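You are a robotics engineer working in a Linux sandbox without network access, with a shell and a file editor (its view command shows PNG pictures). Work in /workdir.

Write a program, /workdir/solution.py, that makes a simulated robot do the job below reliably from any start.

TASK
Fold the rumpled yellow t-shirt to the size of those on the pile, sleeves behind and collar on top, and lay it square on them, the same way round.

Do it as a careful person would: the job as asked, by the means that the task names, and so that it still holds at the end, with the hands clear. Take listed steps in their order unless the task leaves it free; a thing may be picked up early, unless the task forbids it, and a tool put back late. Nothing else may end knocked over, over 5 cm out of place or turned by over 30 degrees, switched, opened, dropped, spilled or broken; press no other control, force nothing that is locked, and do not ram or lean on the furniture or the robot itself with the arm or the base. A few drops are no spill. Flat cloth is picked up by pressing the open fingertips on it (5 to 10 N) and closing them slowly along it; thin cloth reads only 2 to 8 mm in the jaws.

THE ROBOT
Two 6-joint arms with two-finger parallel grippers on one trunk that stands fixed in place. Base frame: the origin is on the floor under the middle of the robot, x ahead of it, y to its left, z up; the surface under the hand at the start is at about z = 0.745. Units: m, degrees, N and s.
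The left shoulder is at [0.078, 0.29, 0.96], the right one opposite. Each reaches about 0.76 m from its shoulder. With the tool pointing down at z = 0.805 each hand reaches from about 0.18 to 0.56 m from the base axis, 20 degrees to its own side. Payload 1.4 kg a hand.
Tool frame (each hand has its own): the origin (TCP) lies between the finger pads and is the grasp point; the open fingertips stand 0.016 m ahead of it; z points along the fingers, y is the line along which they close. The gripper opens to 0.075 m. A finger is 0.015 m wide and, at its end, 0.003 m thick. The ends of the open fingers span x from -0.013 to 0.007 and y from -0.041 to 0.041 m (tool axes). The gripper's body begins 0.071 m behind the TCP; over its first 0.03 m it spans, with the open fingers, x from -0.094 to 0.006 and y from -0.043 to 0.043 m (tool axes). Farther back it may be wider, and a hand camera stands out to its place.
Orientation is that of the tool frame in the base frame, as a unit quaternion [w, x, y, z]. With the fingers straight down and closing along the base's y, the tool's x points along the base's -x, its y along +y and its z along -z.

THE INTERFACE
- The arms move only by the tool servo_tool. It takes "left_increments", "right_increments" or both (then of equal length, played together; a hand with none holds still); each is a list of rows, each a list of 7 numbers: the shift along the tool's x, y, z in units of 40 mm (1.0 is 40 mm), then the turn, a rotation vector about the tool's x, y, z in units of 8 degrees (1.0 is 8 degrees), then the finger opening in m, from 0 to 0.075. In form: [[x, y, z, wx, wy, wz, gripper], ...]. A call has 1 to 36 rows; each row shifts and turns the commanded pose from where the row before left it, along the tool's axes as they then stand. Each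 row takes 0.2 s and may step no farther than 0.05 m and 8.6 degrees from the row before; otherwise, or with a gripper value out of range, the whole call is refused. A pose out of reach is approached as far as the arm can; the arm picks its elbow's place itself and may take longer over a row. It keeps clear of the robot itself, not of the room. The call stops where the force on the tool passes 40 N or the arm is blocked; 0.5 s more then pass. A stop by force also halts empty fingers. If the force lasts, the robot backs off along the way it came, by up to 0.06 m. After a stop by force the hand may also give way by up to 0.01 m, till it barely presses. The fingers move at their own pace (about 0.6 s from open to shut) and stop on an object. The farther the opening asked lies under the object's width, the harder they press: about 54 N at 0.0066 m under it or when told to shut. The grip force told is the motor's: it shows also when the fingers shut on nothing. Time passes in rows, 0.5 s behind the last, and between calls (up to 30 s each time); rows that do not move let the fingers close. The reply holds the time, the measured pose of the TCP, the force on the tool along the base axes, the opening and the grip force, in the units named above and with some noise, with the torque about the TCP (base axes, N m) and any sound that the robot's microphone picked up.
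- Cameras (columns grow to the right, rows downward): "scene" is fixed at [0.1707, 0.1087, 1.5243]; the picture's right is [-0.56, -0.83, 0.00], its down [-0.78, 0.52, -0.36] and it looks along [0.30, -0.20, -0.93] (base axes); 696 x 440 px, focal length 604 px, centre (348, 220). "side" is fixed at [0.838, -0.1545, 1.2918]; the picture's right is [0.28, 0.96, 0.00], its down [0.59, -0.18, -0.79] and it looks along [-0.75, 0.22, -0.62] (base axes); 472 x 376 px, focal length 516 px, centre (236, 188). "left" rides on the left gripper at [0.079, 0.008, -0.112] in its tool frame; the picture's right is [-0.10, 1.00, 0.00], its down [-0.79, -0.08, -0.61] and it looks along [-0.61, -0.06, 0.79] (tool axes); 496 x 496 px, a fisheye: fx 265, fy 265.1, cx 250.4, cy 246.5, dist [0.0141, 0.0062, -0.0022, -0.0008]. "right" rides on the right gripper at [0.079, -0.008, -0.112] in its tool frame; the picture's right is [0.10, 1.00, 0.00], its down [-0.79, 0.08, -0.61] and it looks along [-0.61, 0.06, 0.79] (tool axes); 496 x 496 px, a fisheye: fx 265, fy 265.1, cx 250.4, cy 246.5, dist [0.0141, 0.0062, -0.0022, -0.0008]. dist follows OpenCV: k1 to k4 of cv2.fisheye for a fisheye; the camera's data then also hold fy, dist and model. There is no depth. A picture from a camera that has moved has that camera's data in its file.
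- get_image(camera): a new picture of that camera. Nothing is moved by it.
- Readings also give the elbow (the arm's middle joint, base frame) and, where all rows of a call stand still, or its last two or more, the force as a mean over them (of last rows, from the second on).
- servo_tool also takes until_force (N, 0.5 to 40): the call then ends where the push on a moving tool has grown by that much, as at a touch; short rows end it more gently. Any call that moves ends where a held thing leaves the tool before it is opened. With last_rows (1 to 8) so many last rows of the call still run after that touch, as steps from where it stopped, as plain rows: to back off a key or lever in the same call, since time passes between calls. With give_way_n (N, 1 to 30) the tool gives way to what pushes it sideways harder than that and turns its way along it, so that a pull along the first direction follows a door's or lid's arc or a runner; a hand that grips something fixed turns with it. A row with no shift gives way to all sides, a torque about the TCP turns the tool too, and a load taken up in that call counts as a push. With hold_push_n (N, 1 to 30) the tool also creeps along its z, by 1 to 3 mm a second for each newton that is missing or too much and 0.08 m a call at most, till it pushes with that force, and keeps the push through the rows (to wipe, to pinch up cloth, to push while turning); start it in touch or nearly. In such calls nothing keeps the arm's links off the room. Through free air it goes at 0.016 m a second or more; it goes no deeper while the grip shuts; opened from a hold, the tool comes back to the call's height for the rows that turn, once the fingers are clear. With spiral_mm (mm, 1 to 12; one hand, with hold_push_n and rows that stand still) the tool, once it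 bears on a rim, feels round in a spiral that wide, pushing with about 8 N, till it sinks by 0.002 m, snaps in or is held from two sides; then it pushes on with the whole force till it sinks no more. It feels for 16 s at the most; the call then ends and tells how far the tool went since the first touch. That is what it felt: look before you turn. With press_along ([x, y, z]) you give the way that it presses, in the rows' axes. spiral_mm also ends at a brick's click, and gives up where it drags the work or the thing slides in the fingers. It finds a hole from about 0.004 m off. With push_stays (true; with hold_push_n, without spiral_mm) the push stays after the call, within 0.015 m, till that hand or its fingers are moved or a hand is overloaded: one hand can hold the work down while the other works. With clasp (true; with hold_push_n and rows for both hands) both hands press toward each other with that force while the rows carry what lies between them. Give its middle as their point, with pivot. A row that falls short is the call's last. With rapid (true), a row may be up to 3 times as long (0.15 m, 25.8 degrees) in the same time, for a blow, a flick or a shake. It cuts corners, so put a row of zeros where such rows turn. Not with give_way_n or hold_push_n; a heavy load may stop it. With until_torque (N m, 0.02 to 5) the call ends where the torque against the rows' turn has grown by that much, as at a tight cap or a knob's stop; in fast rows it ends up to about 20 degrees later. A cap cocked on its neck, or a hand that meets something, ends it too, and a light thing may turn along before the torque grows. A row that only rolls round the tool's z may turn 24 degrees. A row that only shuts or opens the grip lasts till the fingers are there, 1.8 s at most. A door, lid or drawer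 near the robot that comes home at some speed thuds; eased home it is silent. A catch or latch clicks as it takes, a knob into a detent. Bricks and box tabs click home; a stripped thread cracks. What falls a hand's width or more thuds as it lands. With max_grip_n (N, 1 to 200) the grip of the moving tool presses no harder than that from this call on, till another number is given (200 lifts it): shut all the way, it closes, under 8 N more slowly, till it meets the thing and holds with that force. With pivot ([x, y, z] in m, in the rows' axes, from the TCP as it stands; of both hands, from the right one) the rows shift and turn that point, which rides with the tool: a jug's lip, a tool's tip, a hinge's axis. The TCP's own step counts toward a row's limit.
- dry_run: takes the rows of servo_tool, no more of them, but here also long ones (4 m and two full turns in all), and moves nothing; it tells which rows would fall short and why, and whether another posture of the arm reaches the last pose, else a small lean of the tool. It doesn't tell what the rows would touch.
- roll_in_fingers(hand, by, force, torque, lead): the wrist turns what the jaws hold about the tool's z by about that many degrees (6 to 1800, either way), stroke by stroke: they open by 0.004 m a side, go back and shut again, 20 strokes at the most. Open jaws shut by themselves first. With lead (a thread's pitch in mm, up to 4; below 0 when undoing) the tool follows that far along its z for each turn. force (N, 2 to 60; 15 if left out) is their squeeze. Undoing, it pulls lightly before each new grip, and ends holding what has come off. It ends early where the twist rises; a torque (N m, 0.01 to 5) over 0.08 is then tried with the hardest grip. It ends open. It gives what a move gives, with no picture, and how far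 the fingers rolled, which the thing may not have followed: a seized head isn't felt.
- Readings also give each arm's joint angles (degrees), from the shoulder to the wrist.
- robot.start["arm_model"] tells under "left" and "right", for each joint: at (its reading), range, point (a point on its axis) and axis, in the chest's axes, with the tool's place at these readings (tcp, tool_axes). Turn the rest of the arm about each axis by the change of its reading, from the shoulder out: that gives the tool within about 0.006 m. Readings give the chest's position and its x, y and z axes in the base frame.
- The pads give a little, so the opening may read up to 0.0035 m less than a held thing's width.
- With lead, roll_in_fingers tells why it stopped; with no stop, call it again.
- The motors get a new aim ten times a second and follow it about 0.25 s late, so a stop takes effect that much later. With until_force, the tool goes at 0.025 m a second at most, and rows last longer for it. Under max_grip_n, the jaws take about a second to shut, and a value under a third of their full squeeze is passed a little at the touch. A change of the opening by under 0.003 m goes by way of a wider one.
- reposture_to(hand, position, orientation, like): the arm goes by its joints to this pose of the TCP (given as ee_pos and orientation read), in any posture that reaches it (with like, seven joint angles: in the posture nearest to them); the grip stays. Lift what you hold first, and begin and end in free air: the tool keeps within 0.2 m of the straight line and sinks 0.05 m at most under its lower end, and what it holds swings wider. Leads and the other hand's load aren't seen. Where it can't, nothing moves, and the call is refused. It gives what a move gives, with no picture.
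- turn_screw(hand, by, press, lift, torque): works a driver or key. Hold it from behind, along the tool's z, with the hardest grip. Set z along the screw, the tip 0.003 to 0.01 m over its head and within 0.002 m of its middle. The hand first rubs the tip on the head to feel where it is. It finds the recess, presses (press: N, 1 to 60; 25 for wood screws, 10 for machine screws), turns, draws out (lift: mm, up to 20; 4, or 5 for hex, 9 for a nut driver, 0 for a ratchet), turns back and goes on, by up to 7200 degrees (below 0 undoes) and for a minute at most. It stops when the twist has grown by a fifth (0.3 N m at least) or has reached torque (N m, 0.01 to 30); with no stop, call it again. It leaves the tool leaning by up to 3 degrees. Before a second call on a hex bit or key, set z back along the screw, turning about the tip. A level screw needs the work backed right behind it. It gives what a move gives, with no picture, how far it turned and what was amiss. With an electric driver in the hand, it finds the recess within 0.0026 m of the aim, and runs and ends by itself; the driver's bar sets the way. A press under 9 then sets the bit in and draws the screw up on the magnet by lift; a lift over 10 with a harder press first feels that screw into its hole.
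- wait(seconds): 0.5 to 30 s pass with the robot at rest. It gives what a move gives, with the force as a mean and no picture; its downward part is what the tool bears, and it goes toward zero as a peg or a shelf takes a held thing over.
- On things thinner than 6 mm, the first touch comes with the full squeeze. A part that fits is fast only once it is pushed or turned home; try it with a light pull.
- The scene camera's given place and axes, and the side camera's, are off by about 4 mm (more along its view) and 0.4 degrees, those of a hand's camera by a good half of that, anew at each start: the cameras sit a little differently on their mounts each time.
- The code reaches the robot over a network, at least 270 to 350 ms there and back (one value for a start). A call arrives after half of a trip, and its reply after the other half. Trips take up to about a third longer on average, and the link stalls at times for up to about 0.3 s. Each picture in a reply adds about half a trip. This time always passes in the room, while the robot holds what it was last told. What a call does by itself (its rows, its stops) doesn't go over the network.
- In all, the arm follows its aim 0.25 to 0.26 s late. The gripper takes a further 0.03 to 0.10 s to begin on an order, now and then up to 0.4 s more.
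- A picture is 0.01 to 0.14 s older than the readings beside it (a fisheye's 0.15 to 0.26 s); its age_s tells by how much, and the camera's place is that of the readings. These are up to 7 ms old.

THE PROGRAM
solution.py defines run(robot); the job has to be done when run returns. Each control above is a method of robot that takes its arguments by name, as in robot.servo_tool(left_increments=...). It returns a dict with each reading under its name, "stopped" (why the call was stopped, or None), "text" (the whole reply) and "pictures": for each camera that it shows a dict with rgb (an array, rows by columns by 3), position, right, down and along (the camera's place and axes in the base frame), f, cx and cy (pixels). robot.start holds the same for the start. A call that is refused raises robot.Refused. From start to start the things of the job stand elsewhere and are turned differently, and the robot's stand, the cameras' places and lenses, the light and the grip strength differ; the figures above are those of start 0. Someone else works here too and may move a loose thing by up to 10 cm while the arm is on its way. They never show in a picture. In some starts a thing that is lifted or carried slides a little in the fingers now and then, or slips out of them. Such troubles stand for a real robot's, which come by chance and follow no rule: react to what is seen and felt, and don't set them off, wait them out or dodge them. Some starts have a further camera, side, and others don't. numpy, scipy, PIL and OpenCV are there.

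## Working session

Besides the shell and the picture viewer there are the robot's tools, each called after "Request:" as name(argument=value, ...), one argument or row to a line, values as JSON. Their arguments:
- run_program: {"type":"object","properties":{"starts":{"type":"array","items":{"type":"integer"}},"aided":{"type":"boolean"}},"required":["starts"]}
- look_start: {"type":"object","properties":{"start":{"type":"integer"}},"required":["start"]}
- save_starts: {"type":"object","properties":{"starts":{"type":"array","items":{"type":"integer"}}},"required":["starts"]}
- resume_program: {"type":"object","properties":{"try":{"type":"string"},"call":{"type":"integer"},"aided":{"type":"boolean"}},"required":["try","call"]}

Start 0 reads:
time_s: 0.0
left_ee_pos: [0.3016, 0.1432, 1.0135]
left_orientation: [0.003, 0.002, 1.0, -0.001]
left_contact_force: [-0.4, 0.5, 0.1]
left_wrist_torque: [0.05, 0.0, 0.0]
left_gripper_width: 0.0751
left_gripper_force: 0.0
left_joint angles: [28.8, 12.0, 0.0, 83.6, 84.1, 90.0, 28.6]
left_elbow: [0.1258, 0.264, 1.218]
right_ee_pos: [0.3116, -0.1237, 1.0019]
right_orientation: [0.005, -0.001, 1.0, 0.0]
right_contact_force: [-0.4, -0.2, -0.4]
right_wrist_torque: [-0.02, 0.0, 0.0]
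right_gripper_width: 0.0751
right_gripper_force: 0.1
right_joint angles: [31.0, 15.7, 0.0, 81.6, 82.2, 90.2, 30.9]
right_elbow: [0.1377, -0.2527, 1.2141]
chest position: [-0.0001, -0.0001, 0.9599]
chest axes: [[1.0, -0.0004, 0.0], [0.0004, 1.0, 0.0], [0.0, 0.0, 1.0]]
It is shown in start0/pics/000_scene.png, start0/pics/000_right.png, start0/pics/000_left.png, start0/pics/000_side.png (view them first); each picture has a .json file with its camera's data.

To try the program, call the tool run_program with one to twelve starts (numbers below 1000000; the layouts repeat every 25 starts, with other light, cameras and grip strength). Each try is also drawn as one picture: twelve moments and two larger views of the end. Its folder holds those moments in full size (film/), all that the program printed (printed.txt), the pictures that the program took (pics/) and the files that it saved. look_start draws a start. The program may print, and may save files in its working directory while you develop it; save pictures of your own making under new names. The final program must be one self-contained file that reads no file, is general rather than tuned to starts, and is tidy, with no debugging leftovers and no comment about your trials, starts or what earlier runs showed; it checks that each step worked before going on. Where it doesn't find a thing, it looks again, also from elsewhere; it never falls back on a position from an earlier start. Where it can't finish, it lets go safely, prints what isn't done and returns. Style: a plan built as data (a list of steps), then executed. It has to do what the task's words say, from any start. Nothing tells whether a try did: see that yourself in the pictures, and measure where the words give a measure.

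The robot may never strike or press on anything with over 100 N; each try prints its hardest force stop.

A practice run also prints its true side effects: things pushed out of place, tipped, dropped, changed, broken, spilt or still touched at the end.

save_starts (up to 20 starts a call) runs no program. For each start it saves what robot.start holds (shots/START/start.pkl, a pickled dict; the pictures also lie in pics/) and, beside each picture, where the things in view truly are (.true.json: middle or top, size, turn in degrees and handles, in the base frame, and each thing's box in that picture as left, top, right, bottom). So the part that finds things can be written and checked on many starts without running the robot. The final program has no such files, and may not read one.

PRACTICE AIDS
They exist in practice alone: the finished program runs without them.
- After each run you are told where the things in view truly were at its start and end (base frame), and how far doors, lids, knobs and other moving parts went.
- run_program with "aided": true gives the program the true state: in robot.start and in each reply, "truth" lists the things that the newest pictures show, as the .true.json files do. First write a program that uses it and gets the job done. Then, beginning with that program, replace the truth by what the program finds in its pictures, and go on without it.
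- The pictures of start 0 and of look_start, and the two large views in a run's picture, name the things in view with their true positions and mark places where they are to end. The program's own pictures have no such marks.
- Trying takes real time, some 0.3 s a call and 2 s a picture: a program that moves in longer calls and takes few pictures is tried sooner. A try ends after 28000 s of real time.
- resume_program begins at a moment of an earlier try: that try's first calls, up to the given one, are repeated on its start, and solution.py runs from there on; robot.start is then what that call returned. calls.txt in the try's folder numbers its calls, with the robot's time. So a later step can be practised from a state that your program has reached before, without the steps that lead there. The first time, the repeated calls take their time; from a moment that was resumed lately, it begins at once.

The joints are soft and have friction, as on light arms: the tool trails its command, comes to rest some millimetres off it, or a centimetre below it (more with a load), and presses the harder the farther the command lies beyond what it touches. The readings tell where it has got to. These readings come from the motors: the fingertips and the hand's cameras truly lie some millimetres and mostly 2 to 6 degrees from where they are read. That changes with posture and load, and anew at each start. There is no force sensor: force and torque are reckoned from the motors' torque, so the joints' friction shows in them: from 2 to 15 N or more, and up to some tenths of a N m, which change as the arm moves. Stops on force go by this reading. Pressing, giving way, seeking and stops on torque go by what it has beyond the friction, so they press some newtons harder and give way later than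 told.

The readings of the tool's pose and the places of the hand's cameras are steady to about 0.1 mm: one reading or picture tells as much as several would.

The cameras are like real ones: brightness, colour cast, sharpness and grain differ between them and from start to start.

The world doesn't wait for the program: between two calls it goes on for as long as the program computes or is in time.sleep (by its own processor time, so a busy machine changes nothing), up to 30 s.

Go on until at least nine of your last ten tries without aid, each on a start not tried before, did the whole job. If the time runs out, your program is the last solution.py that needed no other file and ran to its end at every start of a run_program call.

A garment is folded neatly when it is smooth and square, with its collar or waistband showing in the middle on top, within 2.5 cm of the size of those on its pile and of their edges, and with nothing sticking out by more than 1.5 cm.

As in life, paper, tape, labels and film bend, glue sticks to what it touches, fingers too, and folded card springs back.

```bash
cd /workdir; ls -laR . | head -60; nproc; free -g; python3 -V; pip list 2>/dev/null
```

```text
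.:
total 16
drwxr-xr-x  4 agent agent 4096 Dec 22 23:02 .
drwxr-xr-x 22 root  root  4096 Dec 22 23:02 ..
drwxr-xr-x  2 agent agent 4096 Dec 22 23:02 pics
drwxr-xr-x  3 agent agent 4096 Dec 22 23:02 start0

./pics:
total 8
drwxr-xr-x 2 agent agent 4096 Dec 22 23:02 .
drwxr-xr-x 4 agent agent 4096 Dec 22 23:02 ..

./start0:
total 12
drwxr-xr-x 3 agent agent 4096 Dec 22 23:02 .
drwxr-xr-x 4 agent agent 4096 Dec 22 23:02 ..
drwxr-xr-x 2 agent agent 4096 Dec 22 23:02 pics

./start0/pics:
total 1476
drwxr-xr-x 2 agent agent   4096 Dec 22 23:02 .
drwxr-xr-x 3 agent agent   4096 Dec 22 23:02 ..
-rw-r--r-- 1 agent agent    275 Jan  1  1970 000_left.json
-rw-r--r-- 1 agent agent 370430 Jan  1  1970 000_left.png
-rw-r--r-- 1 agent agent    276 Jan  1  1970 000_right.json
-rw-r--r-- 1 agent agent 333640 Jan  1  1970 000_right.png
-rw-r--r-- 1 agent agent    196 Jan  1  1970 000_scene.json
-rw-r--r-- 1 agent agent 474632 Jan  1  1970 000_scene.png
-rw-r--r-- 1 agent agent    196 Jan  1  1970 000_side.json
-rw-r--r-- 1 agent agent 302184 Jan  1  1970 000_side.png
2
               total        used        free      shared  buff/cache   available
Mem:               3           0           3           0           0           3
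Swap:              0           0           0
Python 3.13.15
```

View /workdir/start0/pics/000_scene.png

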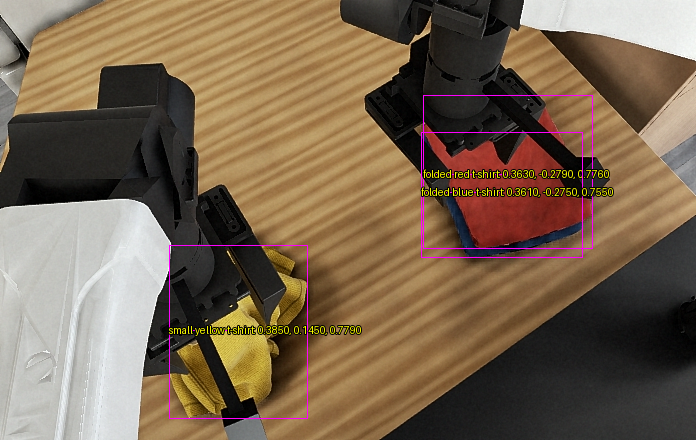

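View /workdir/start0/pics/000_side.png

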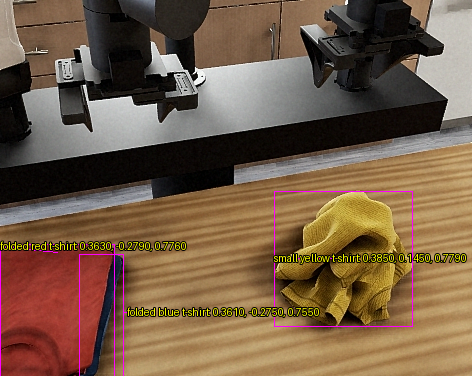

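View /workdir/start0/pics/000_left.png

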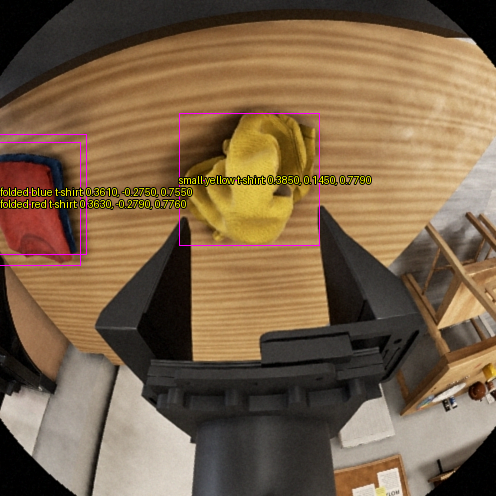

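View /workdir/start0/pics/000_right.png

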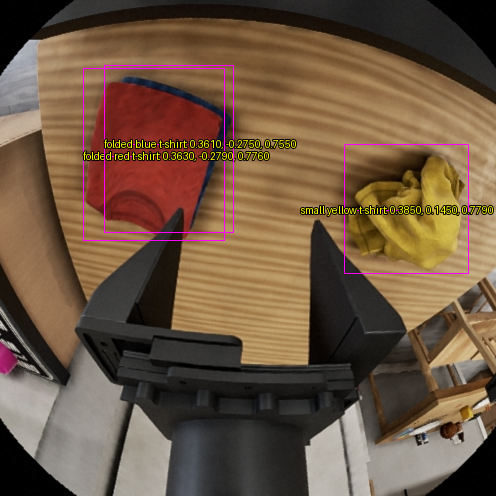

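Request:
save_starts(
  starts=[0,1,2,3,4,5,6,7,8,9,10,11],
)

```text
shots/0: start.pkl, pics/000_scene.true.json, pics/000_right.true.json, pics/000_left.true.json, pics/000_side.true.json
shots/1: start.pkl, pics/000_scene.true.json, pics/000_right.true.json, pics/000_left.true.json, pics/000_side.true.json
shots/2: start.pkl, pics/000_scene.true.json, pics/000_right.true.json, pics/000_left.true.json, pics/000_side.true.json
shots/3: start.pkl, pics/000_scene.true.json, pics/000_right.true.json, pics/000_left.true.json, pics/000_side.true.json
shots/4: start.pkl, pics/000_scene.true.json, pics/000_right.true.json, pics/000_left.true.json, pics/000_side.true.json
shots/5: start.pkl, pics/000_scene.true.json, pics/000_right.true.json, pics/000_left.true.json, pics/000_side.true.json
shots/6: start.pkl, pics/000_scene.true.json, pics/000_right.true.json, pics/000_left.true.json, pics/000_side.true.json
shots/7: start.pkl, pics/000_scene.true.json, pics/000_right.true.json, pics/000_left.true.json, pics/000_side.true.json
shots/8: start.pkl, pics/000_scene.true.json, pics/000_right.true.json, pics/000_left.true.json, pics/000_side.true.json
shots/9: start.pkl, pics/000_scene.true.json, pics/000_right.true.json, pics/000_left.true.json, pics/000_side.true.json
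shots/10: start.pkl, pics/000_scene.true.json, pics/000_right.true.json, pics/000_left.true.json, pics/000_side.true.json
shots/11: start.pkl, pics/000_scene.true.json, pics/000_right.true.json, pics/000_left.true.json, pics/000_side.true.json
```

```bash
cd /workdir; cat start0/pics/*.json; python3 -c "
import numpy, scipy, cv2, PIL
print(numpy.__version__, scipy.__version__, cv2.__version__, PIL.__version__)"; python3 -m pip list 2>/dev/null; which gcc g++ cc clang; python3 -c "help('modules')" 2>/dev/null | tail -80; lscpu | head -30
```

```text
{"position": [0.2214, 0.1511, 1.1252], "right": [0.0996, 0.995, -0.001], "down": [0.7836, -0.0778, 0.6163], "along": [0.6132, -0.0622, -0.7875], "f": 265.0, "cx": 250.4, "cy": 246.5, "fy": 265.1, "dist": [0.0141, 0.0062, -0.0022, -0.0008], "model": "fisheye", "age_s": 0.252}{"position": [0.2305, -0.1327, 1.1128], "right": [-0.1005, 0.9949, 0.0006], "down": [0.7804, 0.0785, 0.6204], "along": [0.6172, 0.0629, -0.7843], "f": 265.0, "cx": 250.4, "cy": 246.5, "fy": 265.1, "dist": [0.0141, 0.0062, -0.0022, -0.0008], "model": "fisheye", "age_s": 0.244}{"position": [0.1707, 0.1087, 1.5243], "right": [-0.5567, -0.8307, 0.0], "down": [-0.775, 0.5194, -0.36], "along": [0.2991, -0.2004, -0.9329], "f": 604.4, "cx": 348.0, "cy": 220.0, "age_s": 0.076}{"position": [0.838, -0.1545, 1.2918], "right": [0.2842, 0.9588, 0.0], "down": [0.5915, -0.1753, -0.787], "along": [-0.7546, 0.2237, -0.6169], "f": 516.5, "cx": 236.0, "cy": 188.0, "age_s": 0.122}2.3.5 1.16.1 4.12.0 12.3.0
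__future__          _string             fileinput           resource
__hello__           _strptime           fnmatch             rlcompleter
__phello__          _struct             fractions           robot_link
_abc                _suggestions        fsspec              runpy
_aix_support        _symtable           ftplib              sched
_android_support    _sysconfig          functools           scipy
_apple_support      _sysconfigdata__linux_x86_64-linux-gnu gc                  secrets
_ast                _testbuffer         genericpath         select
_asyncio            _testcapi           getopt              selectors
_bisect             _testclinic         getpass             shelve
_blake2             _testclinic_limited gettext             shlex
_bz2                _testexternalinspection glfw                shutil
_codecs             _testimportmultiple glob                signal
_codecs_cn          _testinternalcapi   graphlib            site
_codecs_hk          _testlimitedcapi    grp                 smtplib
_codecs_iso2022     _testmultiphase     gzip                socket
_codecs_jp          _testsinglephase    hashlib             socketserver
_codecs_kr          _thread             heapq               sqlite3
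_codecs_tw          _threading_local    hmac                sre_compile
_collections        _tokenize           html                sre_constants
_collections_abc    _tracemalloc        http                sre_parse
_colorize           _typing             idlelib             ssl
_compat_pickle      _uuid               imaplib             stat
_compression        _warnings           importlib           statistics
_contextvars        _weakref            importlib_resources string
_csv                _weakrefset         inspect             stringprep
_ctypes             _xxtestfuzz         io                  struct
_ctypes_test        _zoneinfo           ipaddress           subprocess
_curses             abc                 itertools           symtable
_curses_panel       absl                json                sys
_datetime           antigravity         keyword             sysconfig
_dbm                argparse            linecache           syslog
_decimal            array               locale              tabnanny
_elementtree        ast                 logging             tarfile
_functools          asyncio             lzma                tempfile
_gdbm               atexit              mailbox             termios
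_hashlib            base64              marshal             test
_heapq              bdb                 math                textwrap
_imp                binascii            mimetypes           this
_interpchannels     bisect              mmap                threading
_interpqueues       builtins            modulefinder        time
_interpreters       bz2                 mujoco              timeit
_io                 cProfile            multiprocessing     tkinter
_ios_support        calendar            netrc               token
_json               cmath               ntpath              tokenize
_locale             cmd                 nturl2path          tomllib
_lsprof             code                numbers             trace
_lzma               codecs              numpy               traceback
_markupbase         codeop              opcode              tracemalloc
_md5                collections         operator            tty
_multibytecodec     colorsys            optparse            turtle
_multiprocessing    compileall          os                  turtledemo
_opcode             concurrent          pathlib             types
_opcode_metadata    configparser        pdb                 typing
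_operator           contextlib          pickle              typing_extensions
_osx_support        contextvars         pickletools         unicodedata
_pickle             copy                pkgutil             unittest
_posixshmem         copyreg             platform            urllib
_posixsubprocess    csv                 plistlib            uuid
_py_abc             ctypes              poplib              venv
_pydatetime         curses              posix               warnings
_pydecimal          cv2                 posixpath           wave
_pyio               dataclasses         pprint              weakref
_pylong             datetime            profile             webbrowser
_pyrepl             dbm                 pstats              wsgiref
_queue              decimal             pty                 xml
_random             difflib             pwd                 xmlrpc
_sha1               dis                 py_compile          xxlimited
_sha2               doctest             pyclbr              xxlimited_35
_sha3               email               pydoc               xxsubtype
_signal             encodings           pydoc_data          zipapp
_sitebuiltins       ensurepip           pyexpat             zipfile
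_socket             enum                queue               zipimport
_sqlite3            errno               quopri              zipp
_sre                etils               random              zlib
_ssl                faulthandler        re                  zoneinfo

Enter any module name to get more help.  Or, type "modules spam" to search
for modules whose name or summary contain the string "spam".
which: no gcc in (/usr/local/sbin:/usr/local/bin:/usr/sbin:/usr/bin:/sbin:/bin)
which: no g++ in (/usr/local/sbin:/usr/local/bin:/usr/sbin:/usr/bin:/sbin:/bin)
which: no cc in (/usr/local/sbin:/usr/local/bin:/usr/sbin:/usr/bin:/sbin:/bin)
which: no clang in (/usr/local/sbin:/usr/local/bin:/usr/sbin:/usr/bin:/sbin:/bin)
bash: lscpu: command not found
```

```bash
cd /workdir; for i in 0 1 2 3; do cat shots/$i/pics/000_right.true.json; echo; done; python3 -c "
import pickle
s=pickle.load(open('shots/0/start.pkl','rb'))
for k,v in s.items():
    if k!='pictures': print(k, v)
    else:
        for c,p in v.items(): print(c,{a:(b if a!='rgb' else b.shape) for a,b in p.items()})
"
```

```text
{"time_s": 0.0, "things": [{"name": "small yellow t-shirt", "centre": [0.385, 0.145, 0.779], "corners": [[0.408, 0.035, 0.754], [0.487, 0.121, 0.747], [0.347, 0.245, 0.751], [0.279, 0.162, 0.758]], "top_z": 0.865, "own_corners": [[0.317, 0.145, 0.747], [0.374, 0.146, 0.746], [0.415, 0.051, 0.746], [0.327, 0.227, 0.751]], "lies_open": 0.21, "neck": [0.477, 0.139, 0.746], "box": [344, 144, 468, 273]}, {"name": "folded red t-shirt", "centre": [0.363, -0.279, 0.776], "size": [0.189, 0.229, 0.021], "yaw": -106.0, "tilt": 0, "foot_top_z": [0.766, 0.787], "box": [83, 68, 224, 240]}, {"name": "folded blue t-shirt", "centre": [0.361, -0.275, 0.755], "size": [0.189, 0.229, 0.021], "yaw": -109.0, "tilt":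 0, "foot_top_z": [0.743, 0.767], "box": [104, 65, 233, 232]}]}
{"time_s": 0.0, "things": [{"name": "small yellow t-shirt", "centre": [0.386, 0.139, 0.779], "corners": [[0.377, 0.04, 0.753], [0.478, 0.138, 0.801], [0.38, 0.24, 0.756], [0.281, 0.155, 0.747]], "top_z": 0.859, "own_corners": [[0.377, 0.102, 0.747], [0.364, 0.159, 0.747], [0.374, 0.238, 0.746], [0.441, 0.103, 0.746]], "lies_open": 0.19, "neck": [0.38, 0.17, 0.803], "box": [363, 147, 471, 296]}, {"name": "folded red t-shirt", "centre": [0.408, -0.277, 0.776], "size": [0.189, 0.229, 0.021], "yaw": -73.0, "tilt": 0, "foot_top_z": [0.766, 0.787], "box": [59, 118, 222, 269]}, {"name": "folded blue t-shirt", "centre": [0.406, -0.27, 0.755], "size": [0.189, 0.229, 0.021], "yaw": -75.0, "tilt": 0, "foot_top_z": [0.743, 0.767], "box": [68, 112, 223, 248]}]}
{"time_s": 0.0, "things": [{"name": "small yellow t-shirt", "centre": [0.385, 0.145, 0.779], "corners": [[0.408, 0.035, 0.754], [0.487, 0.121, 0.747], [0.347, 0.245, 0.751], [0.279, 0.162, 0.758]], "top_z": 0.865, "own_corners": [[0.317, 0.145, 0.747], [0.374, 0.146, 0.746], [0.415, 0.051, 0.746], [0.327, 0.227, 0.751]], "lies_open": 0.21, "neck": [0.477, 0.139, 0.746], "box": [360, 162, 485, 301]}, {"name": "folded red t-shirt", "centre": [0.336, -0.274, 0.776], "size": [0.189, 0.229, 0.021], "yaw": -91.0, "tilt": 0, "foot_top_z": [0.766, 0.787], "box": [76, 50, 232, 232]}, {"name": "folded blue t-shirt", "centre": [0.334, -0.273, 0.755], "size": [0.189, 0.229, 0.021], "yaw": -94.0, "tilt": 0, "foot_top_z": [0.743, 0.767], "box": [92, 45, 242, 218]}]}
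{"time_s": 0.0, "things": [{"name": "small yellow t-shirt", "centre": [0.385, 0.145, 0.779], "corners": [[0.408, 0.035, 0.754], [0.487, 0.121, 0.747], [0.347, 0.245, 0.751], [0.279, 0.162, 0.758]], "top_z": 0.865, "own_corners": [[0.317, 0.145, 0.747], [0.374, 0.146, 0.746], [0.415, 0.051, 0.746], [0.327, 0.227, 0.751]], "lies_open": 0.21, "neck": [0.477, 0.139, 0.746], "box": [379, 118, 523, 288]}, {"name": "folded red t-shirt", "centre": [0.36, -0.289, 0.776], "size": [0.189, 0.229, 0.021], "yaw": -93.0, "tilt": 0, "foot_top_z": [0.766, 0.787], "box": [11, 12, 211, 238]}, {"name": "folded blue t-shirt", "centre": [0.358, -0.289, 0.755], "size": [0.189, 0.229, 0.021], "yaw": -96.0, "tilt": 0, "foot_top_z": [0.743, 0.767], "box": [29, 8, 224, 226]}]}
stopped None
text time_s: 0.0
left_ee_pos: [0.3016, 0.1432, 1.0135]
left_orientation: [0.003, 0.002, 1.0, -0.001]
left_contact_force: [-0.4, 0.5, 0.1]
left_wrist_torque: [0.05, 0.0, 0.0]
left_gripper_width: 0.0751
left_gripper_force: 0.0
left_joint angles: [28.8, 12.0, 0.0, 83.6, 84.1, 90.0, 28.6]
left_elbow: [0.1258, 0.264, 1.218]
right_ee_pos: [0.3116, -0.1237, 1.0019]
right_orientation: [0.005, -0.001, 1.0, 0.0]
right_contact_force: [-0.4, -0.2, -0.4]
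right_wrist_torque: [-0.02, 0.0, 0.0]
right_gripper_width: 0.0751
right_gripper_force: 0.1
right_joint angles: [31.0, 15.7, 0.0, 81.6, 82.2, 90.2, 30.9]
right_elbow: [0.1377, -0.2527, 1.2141]
chest position: [-0.0001, -0.0001, 0.9599]
chest axes: [[1.0, -0.0004, 0.0], [0.0004, 1.0, 0.0], [0.0, 0.0, 1.0]]
time_s 0.0
left_ee_pos [0.3016, 0.1432, 1.0135]
left_orientation [0.003, 0.002, 1.0, -0.001]
left_contact_force [-0.4, 0.5, 0.1]
left_wrist_torque [0.05, 0.0, 0.0]
left_gripper_width 0.0751
left_gripper_force 0.0
left_joint angles [28.8, 12.0, 0.0, 83.6, 84.1, 90.0, 28.6]
left_elbow [0.1258, 0.264, 1.218]
right_ee_pos [0.3116, -0.1237, 1.0019]
right_orientation [0.005, -0.001, 1.0, 0.0]
right_contact_force [-0.4, -0.2, -0.4]
right_wrist_torque [-0.02, 0.0, 0.0]
right_gripper_width 0.0751
right_gripper_force 0.1
right_joint angles [31.0, 15.7, 0.0, 81.6, 82.2, 90.2, 30.9]
right_elbow [0.1377, -0.2527, 1.2141]
chest position [-0.0001, -0.0001, 0.9599]
chest axes [[1.0, -0.0004, 0.0], [0.0004, 1.0, 0.0], [0.0, 0.0, 1.0]]
scene {'position': array([0.1707, 0.1087, 1.5243]), 'right': array([-0.5567, -0.8307,  0.    ]), 'down': array([-0.775 ,  0.5194, -0.36  ]), 'along': array([ 0.2991, -0.2004, -0.9329]), 'f': 604.4, 'cx': 348.0, 'cy': 220.0, 'age_s': 0.076, 'rgb': (440, 696, 3)}
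right {'position': array([ 0.2305, -0.1327,  1.1128]), 'right': array([-1.005e-01,  9.949e-01,  6.000e-04]), 'down': array([0.7804, 0.0785, 0.6204]), 'along': array([ 0.6172,  0.0629, -0.7843]), 'f': 265.0, 'cx': 250.4, 'cy': 246.5, 'fy': 265.1, 'dist': array([ 0.0141,  0.0062, -0.0022, -0.0008]), 'model': 'fisheye', 'age_s': 0.244, 'rgb': (496, 496, 3)}
left {'position': array([0.2214, 0.1511, 1.1252]), 'right': array([ 0.0996,  0.995 , -0.001 ]), 'down': array([ 0.7836, -0.0778,  0.6163]), 'along': array([ 0.6132, -0.0622, -0.7875]), 'f': 265.0, 'cx': 250.4, 'cy': 246.5, 'fy': 265.1, 'dist': array([ 0.0141,  0.0062, -0.0022, -0.0008]), 'model': 'fisheye', 'age_s': 0.252, 'rgb': (496, 496, 3)}
side {'position': array([ 0.838 , -0.1545,  1.2918]), 'right': array([0.2842, 0.9588, 0.    ]), 'down': array([ 0.5915, -0.1753, -0.787 ]), 'along': array([-0.7546,  0.2237, -0.6169]), 'f': 516.5, 'cx': 236.0, 'cy': 188.0, 'age_s': 0.122, 'rgb': (376, 472, 3)}
arm_model {'left': {'at': [28.77, 11.98, 0.0, 83.61, 84.12, 90.0, 28.56], 'range': [[-148.0, 173.0], [-88.0, 118.0], [0.0, 0.0], [2.0, 175.0], [-88.0, 88.0], [2.0, 178.0], [-118.0, 118.0]], 'point': [[0.06, 0.3, -0.0409], [0.0775, 0.2904, 0.0], [0.0775, 0.2904, 0.0], [0.1256, 0.264, 0.2582], [0.3444, 0.1438, 0.2941], [0.3794, 0.1246, 0.2203], [0.3449, 0.1435, 0.1848]], 'axis': [[0.0, 0.0, -1.0], [0.4814, 0.8765, 0.0], [0.0, 0.0, 0.0], [0.4814, 0.8765, 0.0], [0.4814, 0.8765, 0.0], [0.8765, -0.4814, 0.0051], [-0.0045, 0.0024, 1.0]], 'slides': [False, False, False, False, False, False, False], 'tcp': [0.3015, 0.1434, 0.0536], 'tool_axes': [[-1.0, 0.0038, -0.0045], [0.0038, 1.0, -0.0024], [0.0045, -0.0024, -1.0]]}, 'right': {'at': [30.97, 15.72, 0.0, 81.55, 82.23, 90.24, 30.87], 'range': [[-148.0, 173.0], [-88.0, 118.0], [0.0, 0.0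], [2.0, 175.0], [-88.0, 88.0], [2.0, 178.0], [-118.0, 118.0]], 'point': [[0.06, -0.3, -0.0409], [0.0771, -0.2897, 0.0], [0.0771, -0.2897, 0.0], [0.1384, -0.2529, 0.2541], [0.3533, -0.1239, 0.2826], [0.3878, -0.1033, 0.209], [0.3542, -0.1236, 0.1734]], 'axis': [[0.0, 0.0, 1.0], [-0.5146, 0.8574, 0.0], [0.0, 0.0, 0.0], [-0.5146, 0.8574, 0.0], [-0.5146, 0.8574, 0.0], [-0.8574, -0.5146, -0.0087], [0.0097, 0.0009, -1.0]], 'slides': [False, False, False, False, False, False, False], 'tcp': [0.3115, -0.1235, 0.0419], 'tool_axes': [[-1.0, -0.0017, -0.0097], [-0.0018, 1.0, 0.0009], [0.0097, 0.0009, -1.0]]}}
```

```bash
cd /workdir; mkdir -p dev; cat > dev/mont.py <<'E'
import pickle,sys,cv2,numpy as np
def tile(ims,cols,w,h):
    rows=(len(ims)+cols-1)//cols
    o=np.zeros((rows*h,cols*w,3),np.uint8)
    for i,im in enumerate(ims):
        s=min(w/im.shape[1],h/im.shape[0])
        r=cv2.resize(im,None,fx=s,fy=s,interpolation=cv2.INTER_AREA if s<1 else cv2.INTER_CUBIC)[:h,:w]
        o[i//cols*h:i//cols*h+r.shape[0],i%cols*w:i%cols*w+r.shape[1]]=r
    return o
if __name__=='__main__':
  for cam in ['scene','right','left']:
    ims=[]
    for i in range(12):
        s=pickle.load(open(f'shots/{i}/start.pkl','rb'))
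        im=s['pictures'][cam]['rgb'][...,::-1].copy()
        cv2.putText(im,str(i),(5,25),0,1,(0,255,0),2)
        ims.append(im)
        if cam=='scene':
            print(i,{c:(p['rgb'].shape,np.round(p['position'],2).tolist(),p['f']) for c,p in s['pictures'].items() if c in('scene','side')})
    cv2.imwrite(f'dev/m_{cam}.png',tile(ims,4,480,360 if cam=='scene' else 480))
E
python3 dev/mont.py
```

```text
0 {'scene': ((440, 696, 3), [0.17, 0.11, 1.52], 604.4), 'side': ((376, 472, 3), [0.84, -0.15, 1.29], 516.5)}
1 {'scene': ((440, 696, 3), [0.56, 0.34, 1.82], 604.4), 'side': ((376, 472, 3), [0.55, -0.42, 1.35], 516.5)}
2 {'scene': ((440, 696, 3), [0.53, -0.09, 1.51], 604.4), 'side': ((376, 472, 3), [0.74, 0.45, 1.71], 516.5)}
3 {'scene': ((440, 696, 3), [0.29, -0.05, 1.56], 604.4), 'side': ((376, 472, 3), [0.03, 0.81, 1.4], 516.5)}
4 {'scene': ((440, 696, 3), [0.27, -0.06, 1.54], 604.4), 'side': ((376, 472, 3), [0.84, -0.11, 1.29], 516.5)}
5 {'scene': ((440, 696, 3), [0.21, -0.12, 1.54], 604.4), 'side': ((376, 472, 3), [0.85, 0.23, 1.32], 516.5)}
6 {'scene': ((440, 696, 3), [0.42, 0.05, 1.54], 604.4), 'side': ((376, 472, 3), [0.98, 0.47, 1.52], 516.5)}
7 {'scene': ((440, 696, 3), [0.27, 0.06, 1.55], 604.4), 'side': ((376, 472, 3), [0.79, 0.29, 1.27], 516.5)}
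8 {'scene': ((440, 696, 3), [0.14, -0.1, 1.51], 604.4), 'side': ((376, 472, 3), [0.66, 0.34, 1.37], 516.5)}
9 {'scene': ((440, 696, 3), [0.18, 0.09, 1.53], 604.4), 'side': ((376, 472, 3), [0.83, 0.19, 1.29], 516.5)}
10 {'scene': ((440, 696, 3), [0.15, 0.11, 1.51], 604.4), 'side': ((376, 472, 3), [0.7, -0.25, 1.35], 516.5)}
11 {'scene': ((440, 696, 3), [0.25, -0.15, 1.52], 604.4), 'side': ((376, 472, 3), [0.7, 0.28, 1.37], 516.5)}
```

View /workdir/dev/m_scene.png

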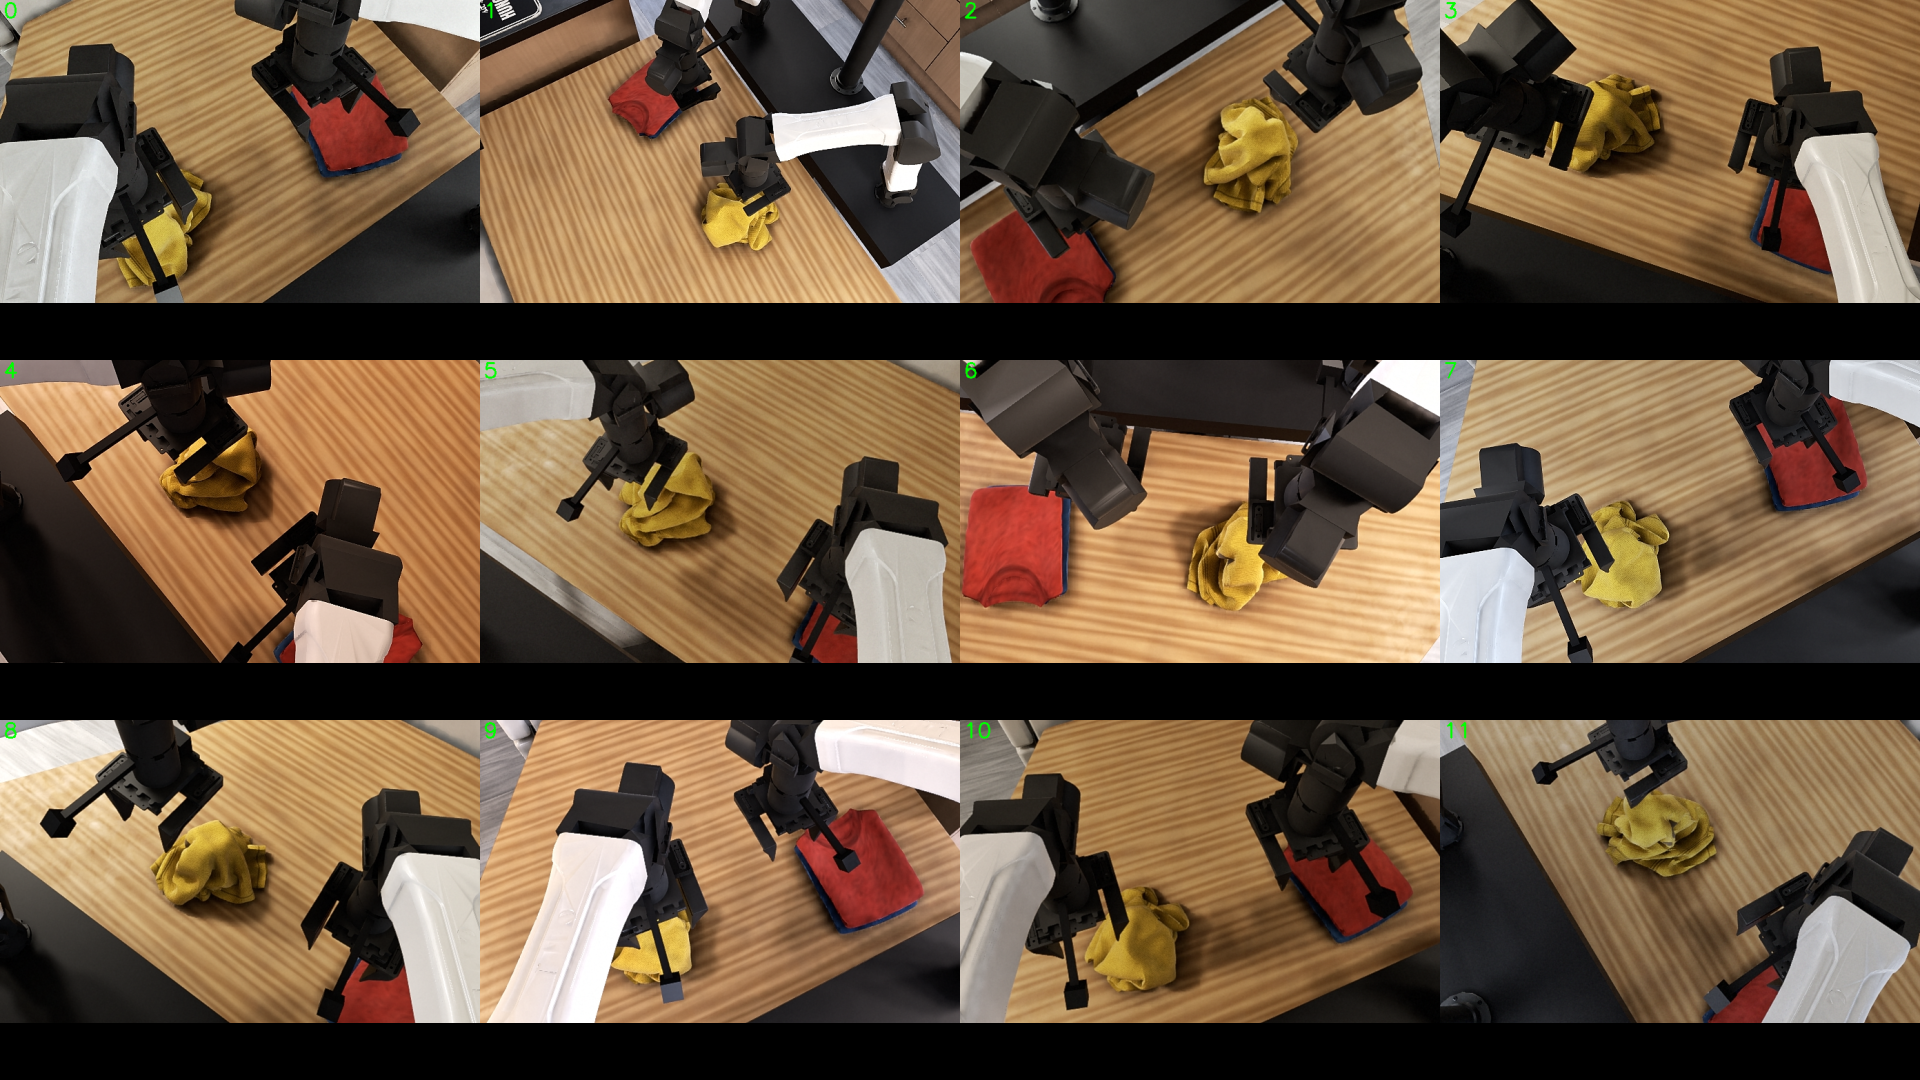

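View /workdir/dev/m_right.png

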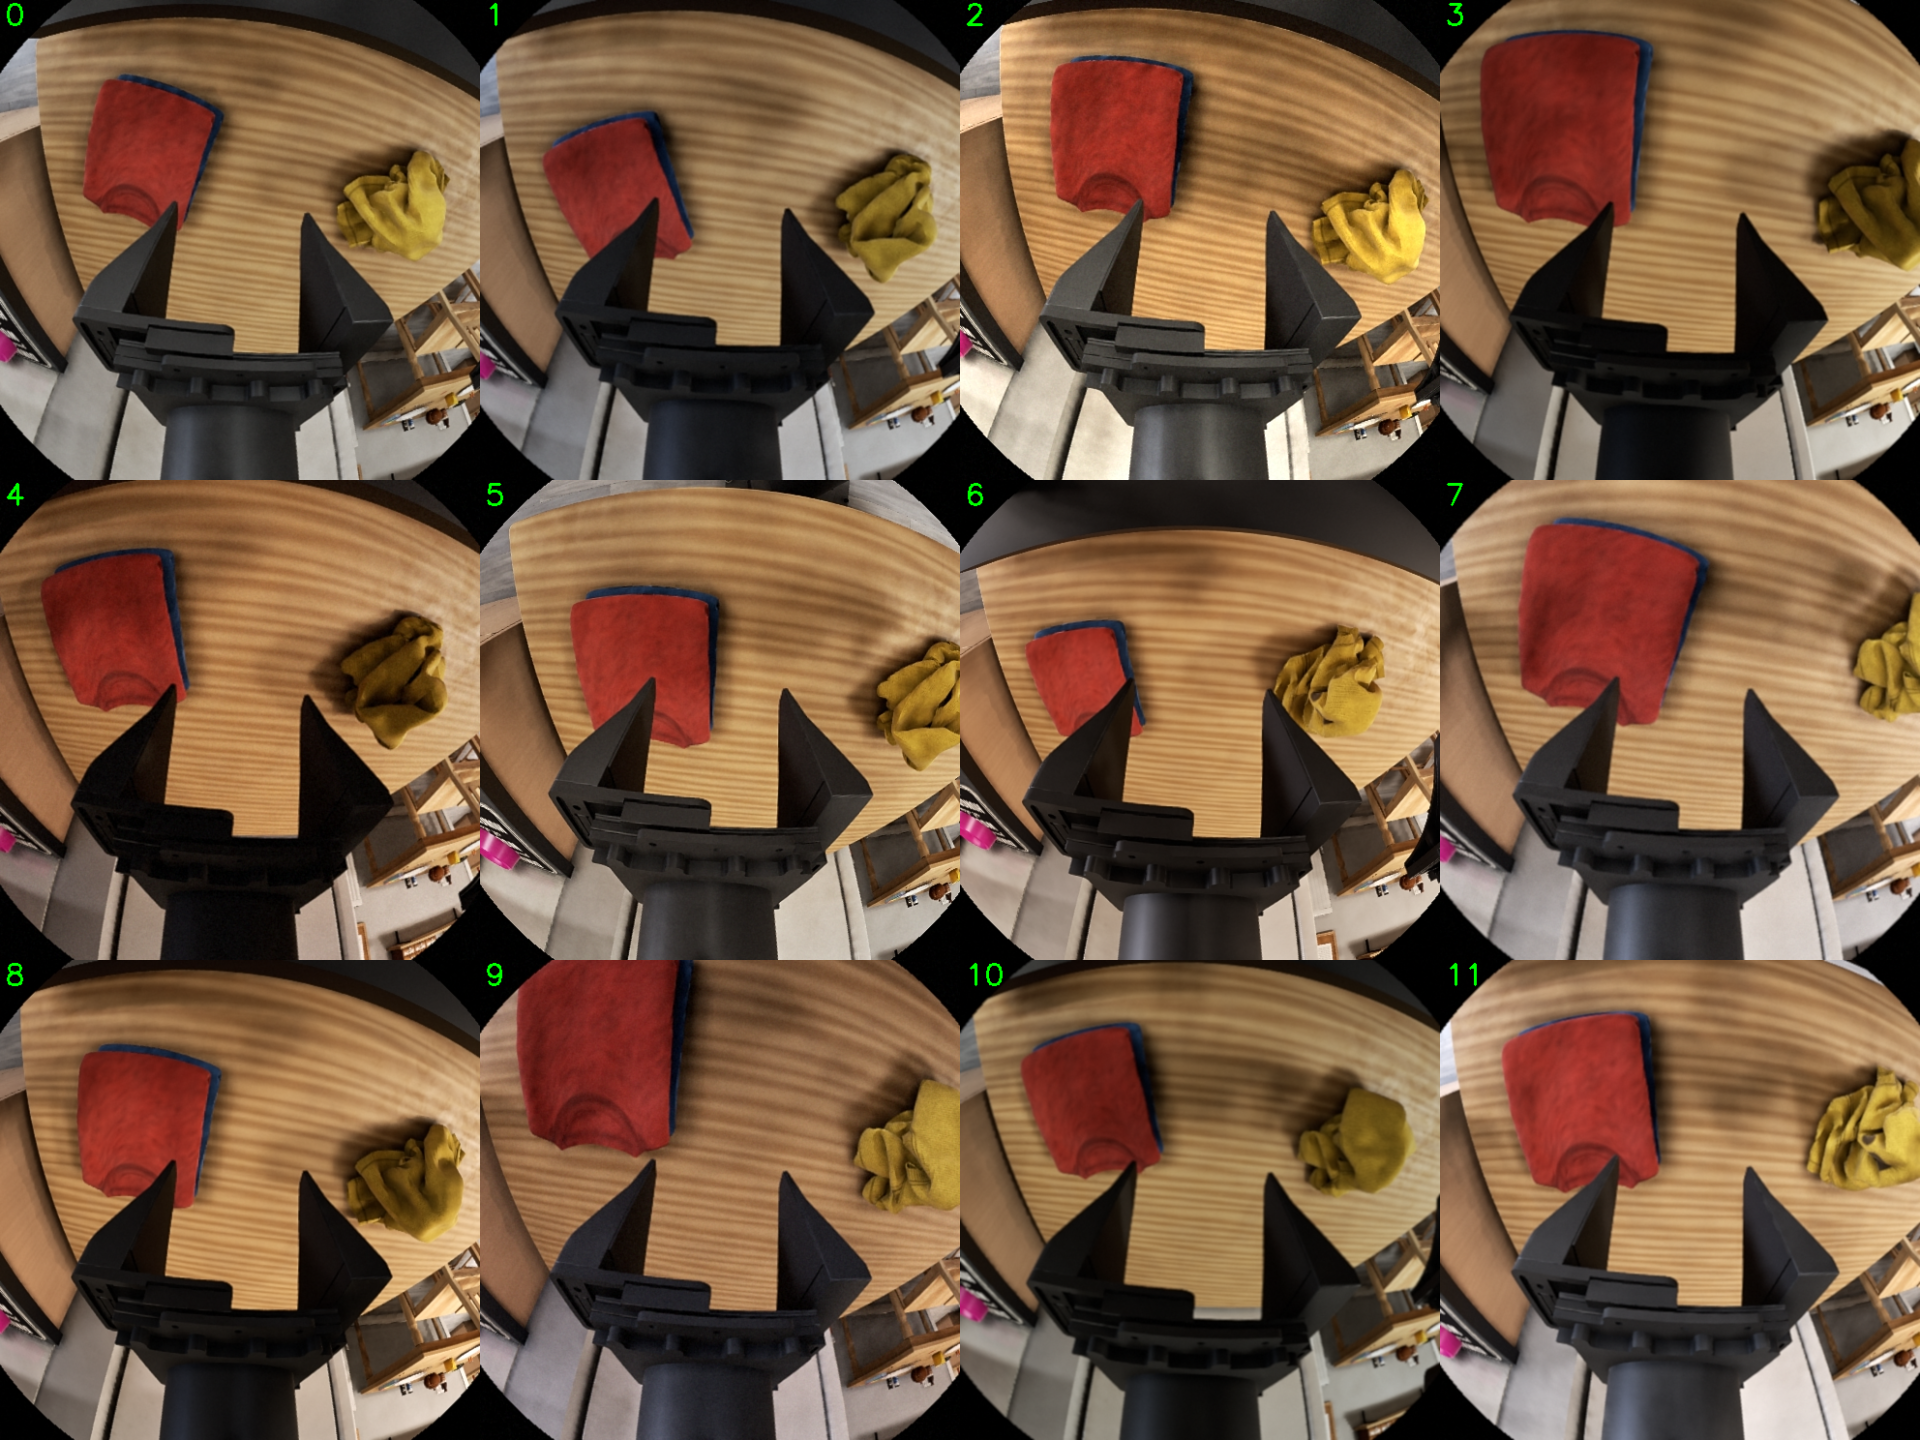

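```bash
cd /workdir; python3 -c "
import json
for i in range(12):
    t=json.load(open(f'shots/{i}/pics/000_right.true.json'))['things']
    print(i,[(x['name'],x['centre'],x.get('yaw'),x.get('size'),x.get('neck'),x.get('lies_open')) for x in t])
"
```

```text
0 [('small yellow t-shirt', [0.385, 0.145, 0.779], None, None, [0.477, 0.139, 0.746], 0.21), ('folded red t-shirt', [0.363, -0.279, 0.776], -106.0, [0.189, 0.229, 0.021], None, None), ('folded blue t-shirt', [0.361, -0.275, 0.755], -109.0, [0.189, 0.229, 0.021], None, None)]
1 [('small yellow t-shirt', [0.386, 0.139, 0.779], None, None, [0.38, 0.17, 0.803], 0.19), ('folded red t-shirt', [0.408, -0.277, 0.776], -73.0, [0.189, 0.229, 0.021], None, None), ('folded blue t-shirt', [0.406, -0.27, 0.755], -75.0, [0.189, 0.229, 0.021], None, None)]
2 [('small yellow t-shirt', [0.385, 0.145, 0.779], None, None, [0.477, 0.139, 0.746], 0.21), ('folded red t-shirt', [0.336, -0.274, 0.776], -91.0, [0.189, 0.229, 0.021], None, None), ('folded blue t-shirt', [0.334, -0.273, 0.755], -94.0, [0.189, 0.229, 0.021], None, None)]
3 [('small yellow t-shirt', [0.385, 0.145, 0.779], None, None, [0.477, 0.139, 0.746], 0.21), ('folded red t-shirt', [0.36, -0.289, 0.776], -93.0, [0.189, 0.229, 0.021], None, None), ('folded blue t-shirt', [0.358, -0.289, 0.755], -96.0, [0.189, 0.229, 0.021], None, None)]
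4 [('small yellow t-shirt', [0.386, 0.139, 0.779], None, None, [0.38, 0.17, 0.803], 0.19), ('folded red t-shirt', [0.357, -0.272, 0.776], -85.0, [0.189, 0.229, 0.021], None, None), ('folded blue t-shirt', [0.357, -0.266, 0.755], -87.0, [0.189, 0.229, 0.021], None, None)]
5 [('small yellow t-shirt', [0.436, 0.139, 0.779], None, None, [0.43, 0.17, 0.803], 0.19), ('folded red t-shirt', [0.434, -0.286, 0.776], -91.0, [0.189, 0.229, 0.021], None, None), ('folded blue t-shirt', [0.433, -0.285, 0.755], -93.0, [0.189, 0.229, 0.021], None, None)]
6 [('small yellow t-shirt', [0.375, 0.135, 0.779], None, None, [0.283, 0.14, 0.746], 0.21), ('folded red t-shirt', [0.405, -0.286, 0.776], -84.0, [0.189, 0.229, 0.021], None, None), ('folded blue t-shirt', [0.405, -0.28, 0.755], -87.0, [0.189, 0.229, 0.021], None, None)]
7 [('small yellow t-shirt', [0.374, 0.14, 0.779], None, None, [0.38, 0.109, 0.803], 0.19), ('folded red t-shirt', [0.399, -0.279, 0.776], -104.0, [0.189, 0.229, 0.021], None, None), ('folded blue t-shirt', [0.398, -0.277, 0.755], -107.0, [0.189, 0.229, 0.021], None, None)]
8 [('small yellow t-shirt', [0.385, 0.145, 0.779], None, None, [0.477, 0.139, 0.746], 0.21), ('folded red t-shirt', [0.369, -0.274, 0.776], -97.0, [0.189, 0.229, 0.021], None, None), ('folded blue t-shirt', [0.367, -0.276, 0.755], -100.0, [0.189, 0.229, 0.021], None, None)]
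9 [('small yellow t-shirt', [0.374, 0.14, 0.779], None, None, [0.38, 0.109, 0.803], 0.19), ('folded red t-shirt', [0.327, -0.272, 0.776], -92.0, [0.189, 0.229, 0.021], None, None), ('folded blue t-shirt', [0.325, -0.271, 0.755], -95.0, [0.189, 0.229, 0.021], None, None)]
10 [('small yellow t-shirt', [0.374, 0.14, 0.779], None, None, [0.38, 0.109, 0.803], 0.19), ('folded red t-shirt', [0.353, -0.275, 0.776], -81.0, [0.189, 0.229, 0.021], None, None), ('folded blue t-shirt', [0.353, -0.266, 0.755], -83.0, [0.189, 0.229, 0.021], None, None)]
11 [('small yellow t-shirt', [0.375, 0.135, 0.779], None, None, [0.283, 0.14, 0.746], 0.21), ('folded red t-shirt', [0.368, -0.281, 0.776], -86.0, [0.189, 0.229, 0.021], None, None), ('folded blue t-shirt', [0.369, -0.276, 0.755], -89.0, [0.189, 0.229, 0.021], None, None)]
```

```bash
cd /workdir; cat > dev/lib0.py <<'E'
import numpy as np, time, cv2
from scipy.spatial.transform import Rotation as Rot
H=('left','right')
DOWN=np.diag([-1.,1,-1])
def q2R(q): return Rot.from_quat([q[1],q[2],q[3],q[0]]).as_matrix()
def rz(a): return Rot.from_euler('z',a,degrees=True).as_matrix()
def ry(a): return Rot.from_euler('y',a,degrees=True).as_matrix()
def rx(a): return Rot.from_euler('x',a,degrees=True).as_matrix()
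class Bot:
    def __init__(s,robot):
        s.r=robot; s.last=robot.start; s.t0=time.time()
        s.g={h:min(0.075,robot.start[h+'_gripper_width']) for h in H}
        for h in H:
            if s.g[h]<0.02: s.g[h]=0
    def pose(s,h): return np.array(s.last[h+'_ee_pos']),q2R(s.last[h+'_orientation'])
    def show(s,tag=''):
        l=s.last
        print(f"[{time.time()-s.t0:.0f}s t={l['time_s']}] {tag} stop={l['stopped']} pics={list(l.get('pictures',{}))}")
        for h in H:
            if h+'_ee_pos' in l: print('   ',h,l[h+'_ee_pos'],l[h+'_orientation'],'F',l[h+'_contact_force'],'w',l[h+'_gripper_width'],l[h+'_gripper_force'],l[h+'_joint angles'])
        for t in l.get('truth',[]) or []:
            if 'yellow' in t['name']: print('    truth',{k:v for k,v in t.items() if k not in('name','box')})
    def rows(s,h,p,R,g,n):
        p0,R0=s.pose(h)
        w=Rot.from_matrix(R0.T@R).as_rotvec()
        out=[]
        for i in range(n):
            Ri=R0@Rot.from_rotvec(w*i/n).as_matrix()
            out.append([*(Ri.T@(p-p0)/n/0.04),*(np.degrees(w)/n/8),g])
        return [[float(v) for v in r] for r in out]
    def go(s,step=0.04,tag='',**kw):
        tg={h:kw.pop(h) for h in H if h in kw}
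        n=1
        for h,(p,R,g) in tg.items():
            p0,R0=s.pose(h)
            n=max(n,int(np.ceil(np.linalg.norm(np.array(p)-p0)/step)),int(np.ceil(np.degrees(Rot.from_matrix(R0.T@R).magnitude())/8)))
        a={h+'_increments':s.rows(h,np.array(p),R,g,n) for h,(p,R,g) in tg.items()}
        s.last=s.r.servo_tool(**a,**kw); s.show(f'go {tag} '+str({h:np.round(t[0],3).tolist() for h,t in tg.items()}))
        return s.last
    def raw(s,tag='',**kw):
        s.last=s.r.servo_tool(**kw); s.show('raw '+tag); return s.last
    def img(s,*cams):
        for c in cams:
            try:
                t=time.time(); r=s.r.get_image(camera=c); print('img',c,round(time.time()-t,1),[k for k in r if k!='pictures'][:4])
                for t in r.get('truth',[]) or []:
                    if 'yellow' in t['name']: print('    truth',{k:v for k,v in t.items() if k not in('name','box')})
            except s.r.Refused as e: print('refused',e)
E
cat > solution.py <<'E'
import sys,os
sys.path.insert(0,'/workdir/dev')
from lib0 import *
def run(robot):
    print(os.getcwd())
    b=Bot(robot); b.show('start')
    b.go(left=([0.30,0.38,1.0],DOWN,0.075),right=([0.25,-0.40,1.0],DOWN,0.075))
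    print(b.last['text'])
    b.raw(left_increments=[[0,0,0,0,0,0,0.075]])
    b.raw(left_increments=[[0,0,0,0,0,0,0.075]])
    b.img('scene','side','left')
    b.go(left=([0.385,0.145,0.92],DOWN,0.075))
    b.go(left=([0.385,0.145,0.79],DOWN,0.075))
    b.raw(left_increments=[[0,0,0,0,0,0,0.0]])
    b.go(left=([0.385,0.145,1.05],DOWN,0.0))
    b.img('side','right')
    b.go(left=([0.40,0.10,1.30],ry(-70)@DOWN,0.0))
    b.img('scene','side','right')
    b.go(right=([0.35,-0.25,0.95],rx(50)@DOWN,0.075))
    b.img('right')
    print(b.last['text'])
E
```

```text
(no output)
```

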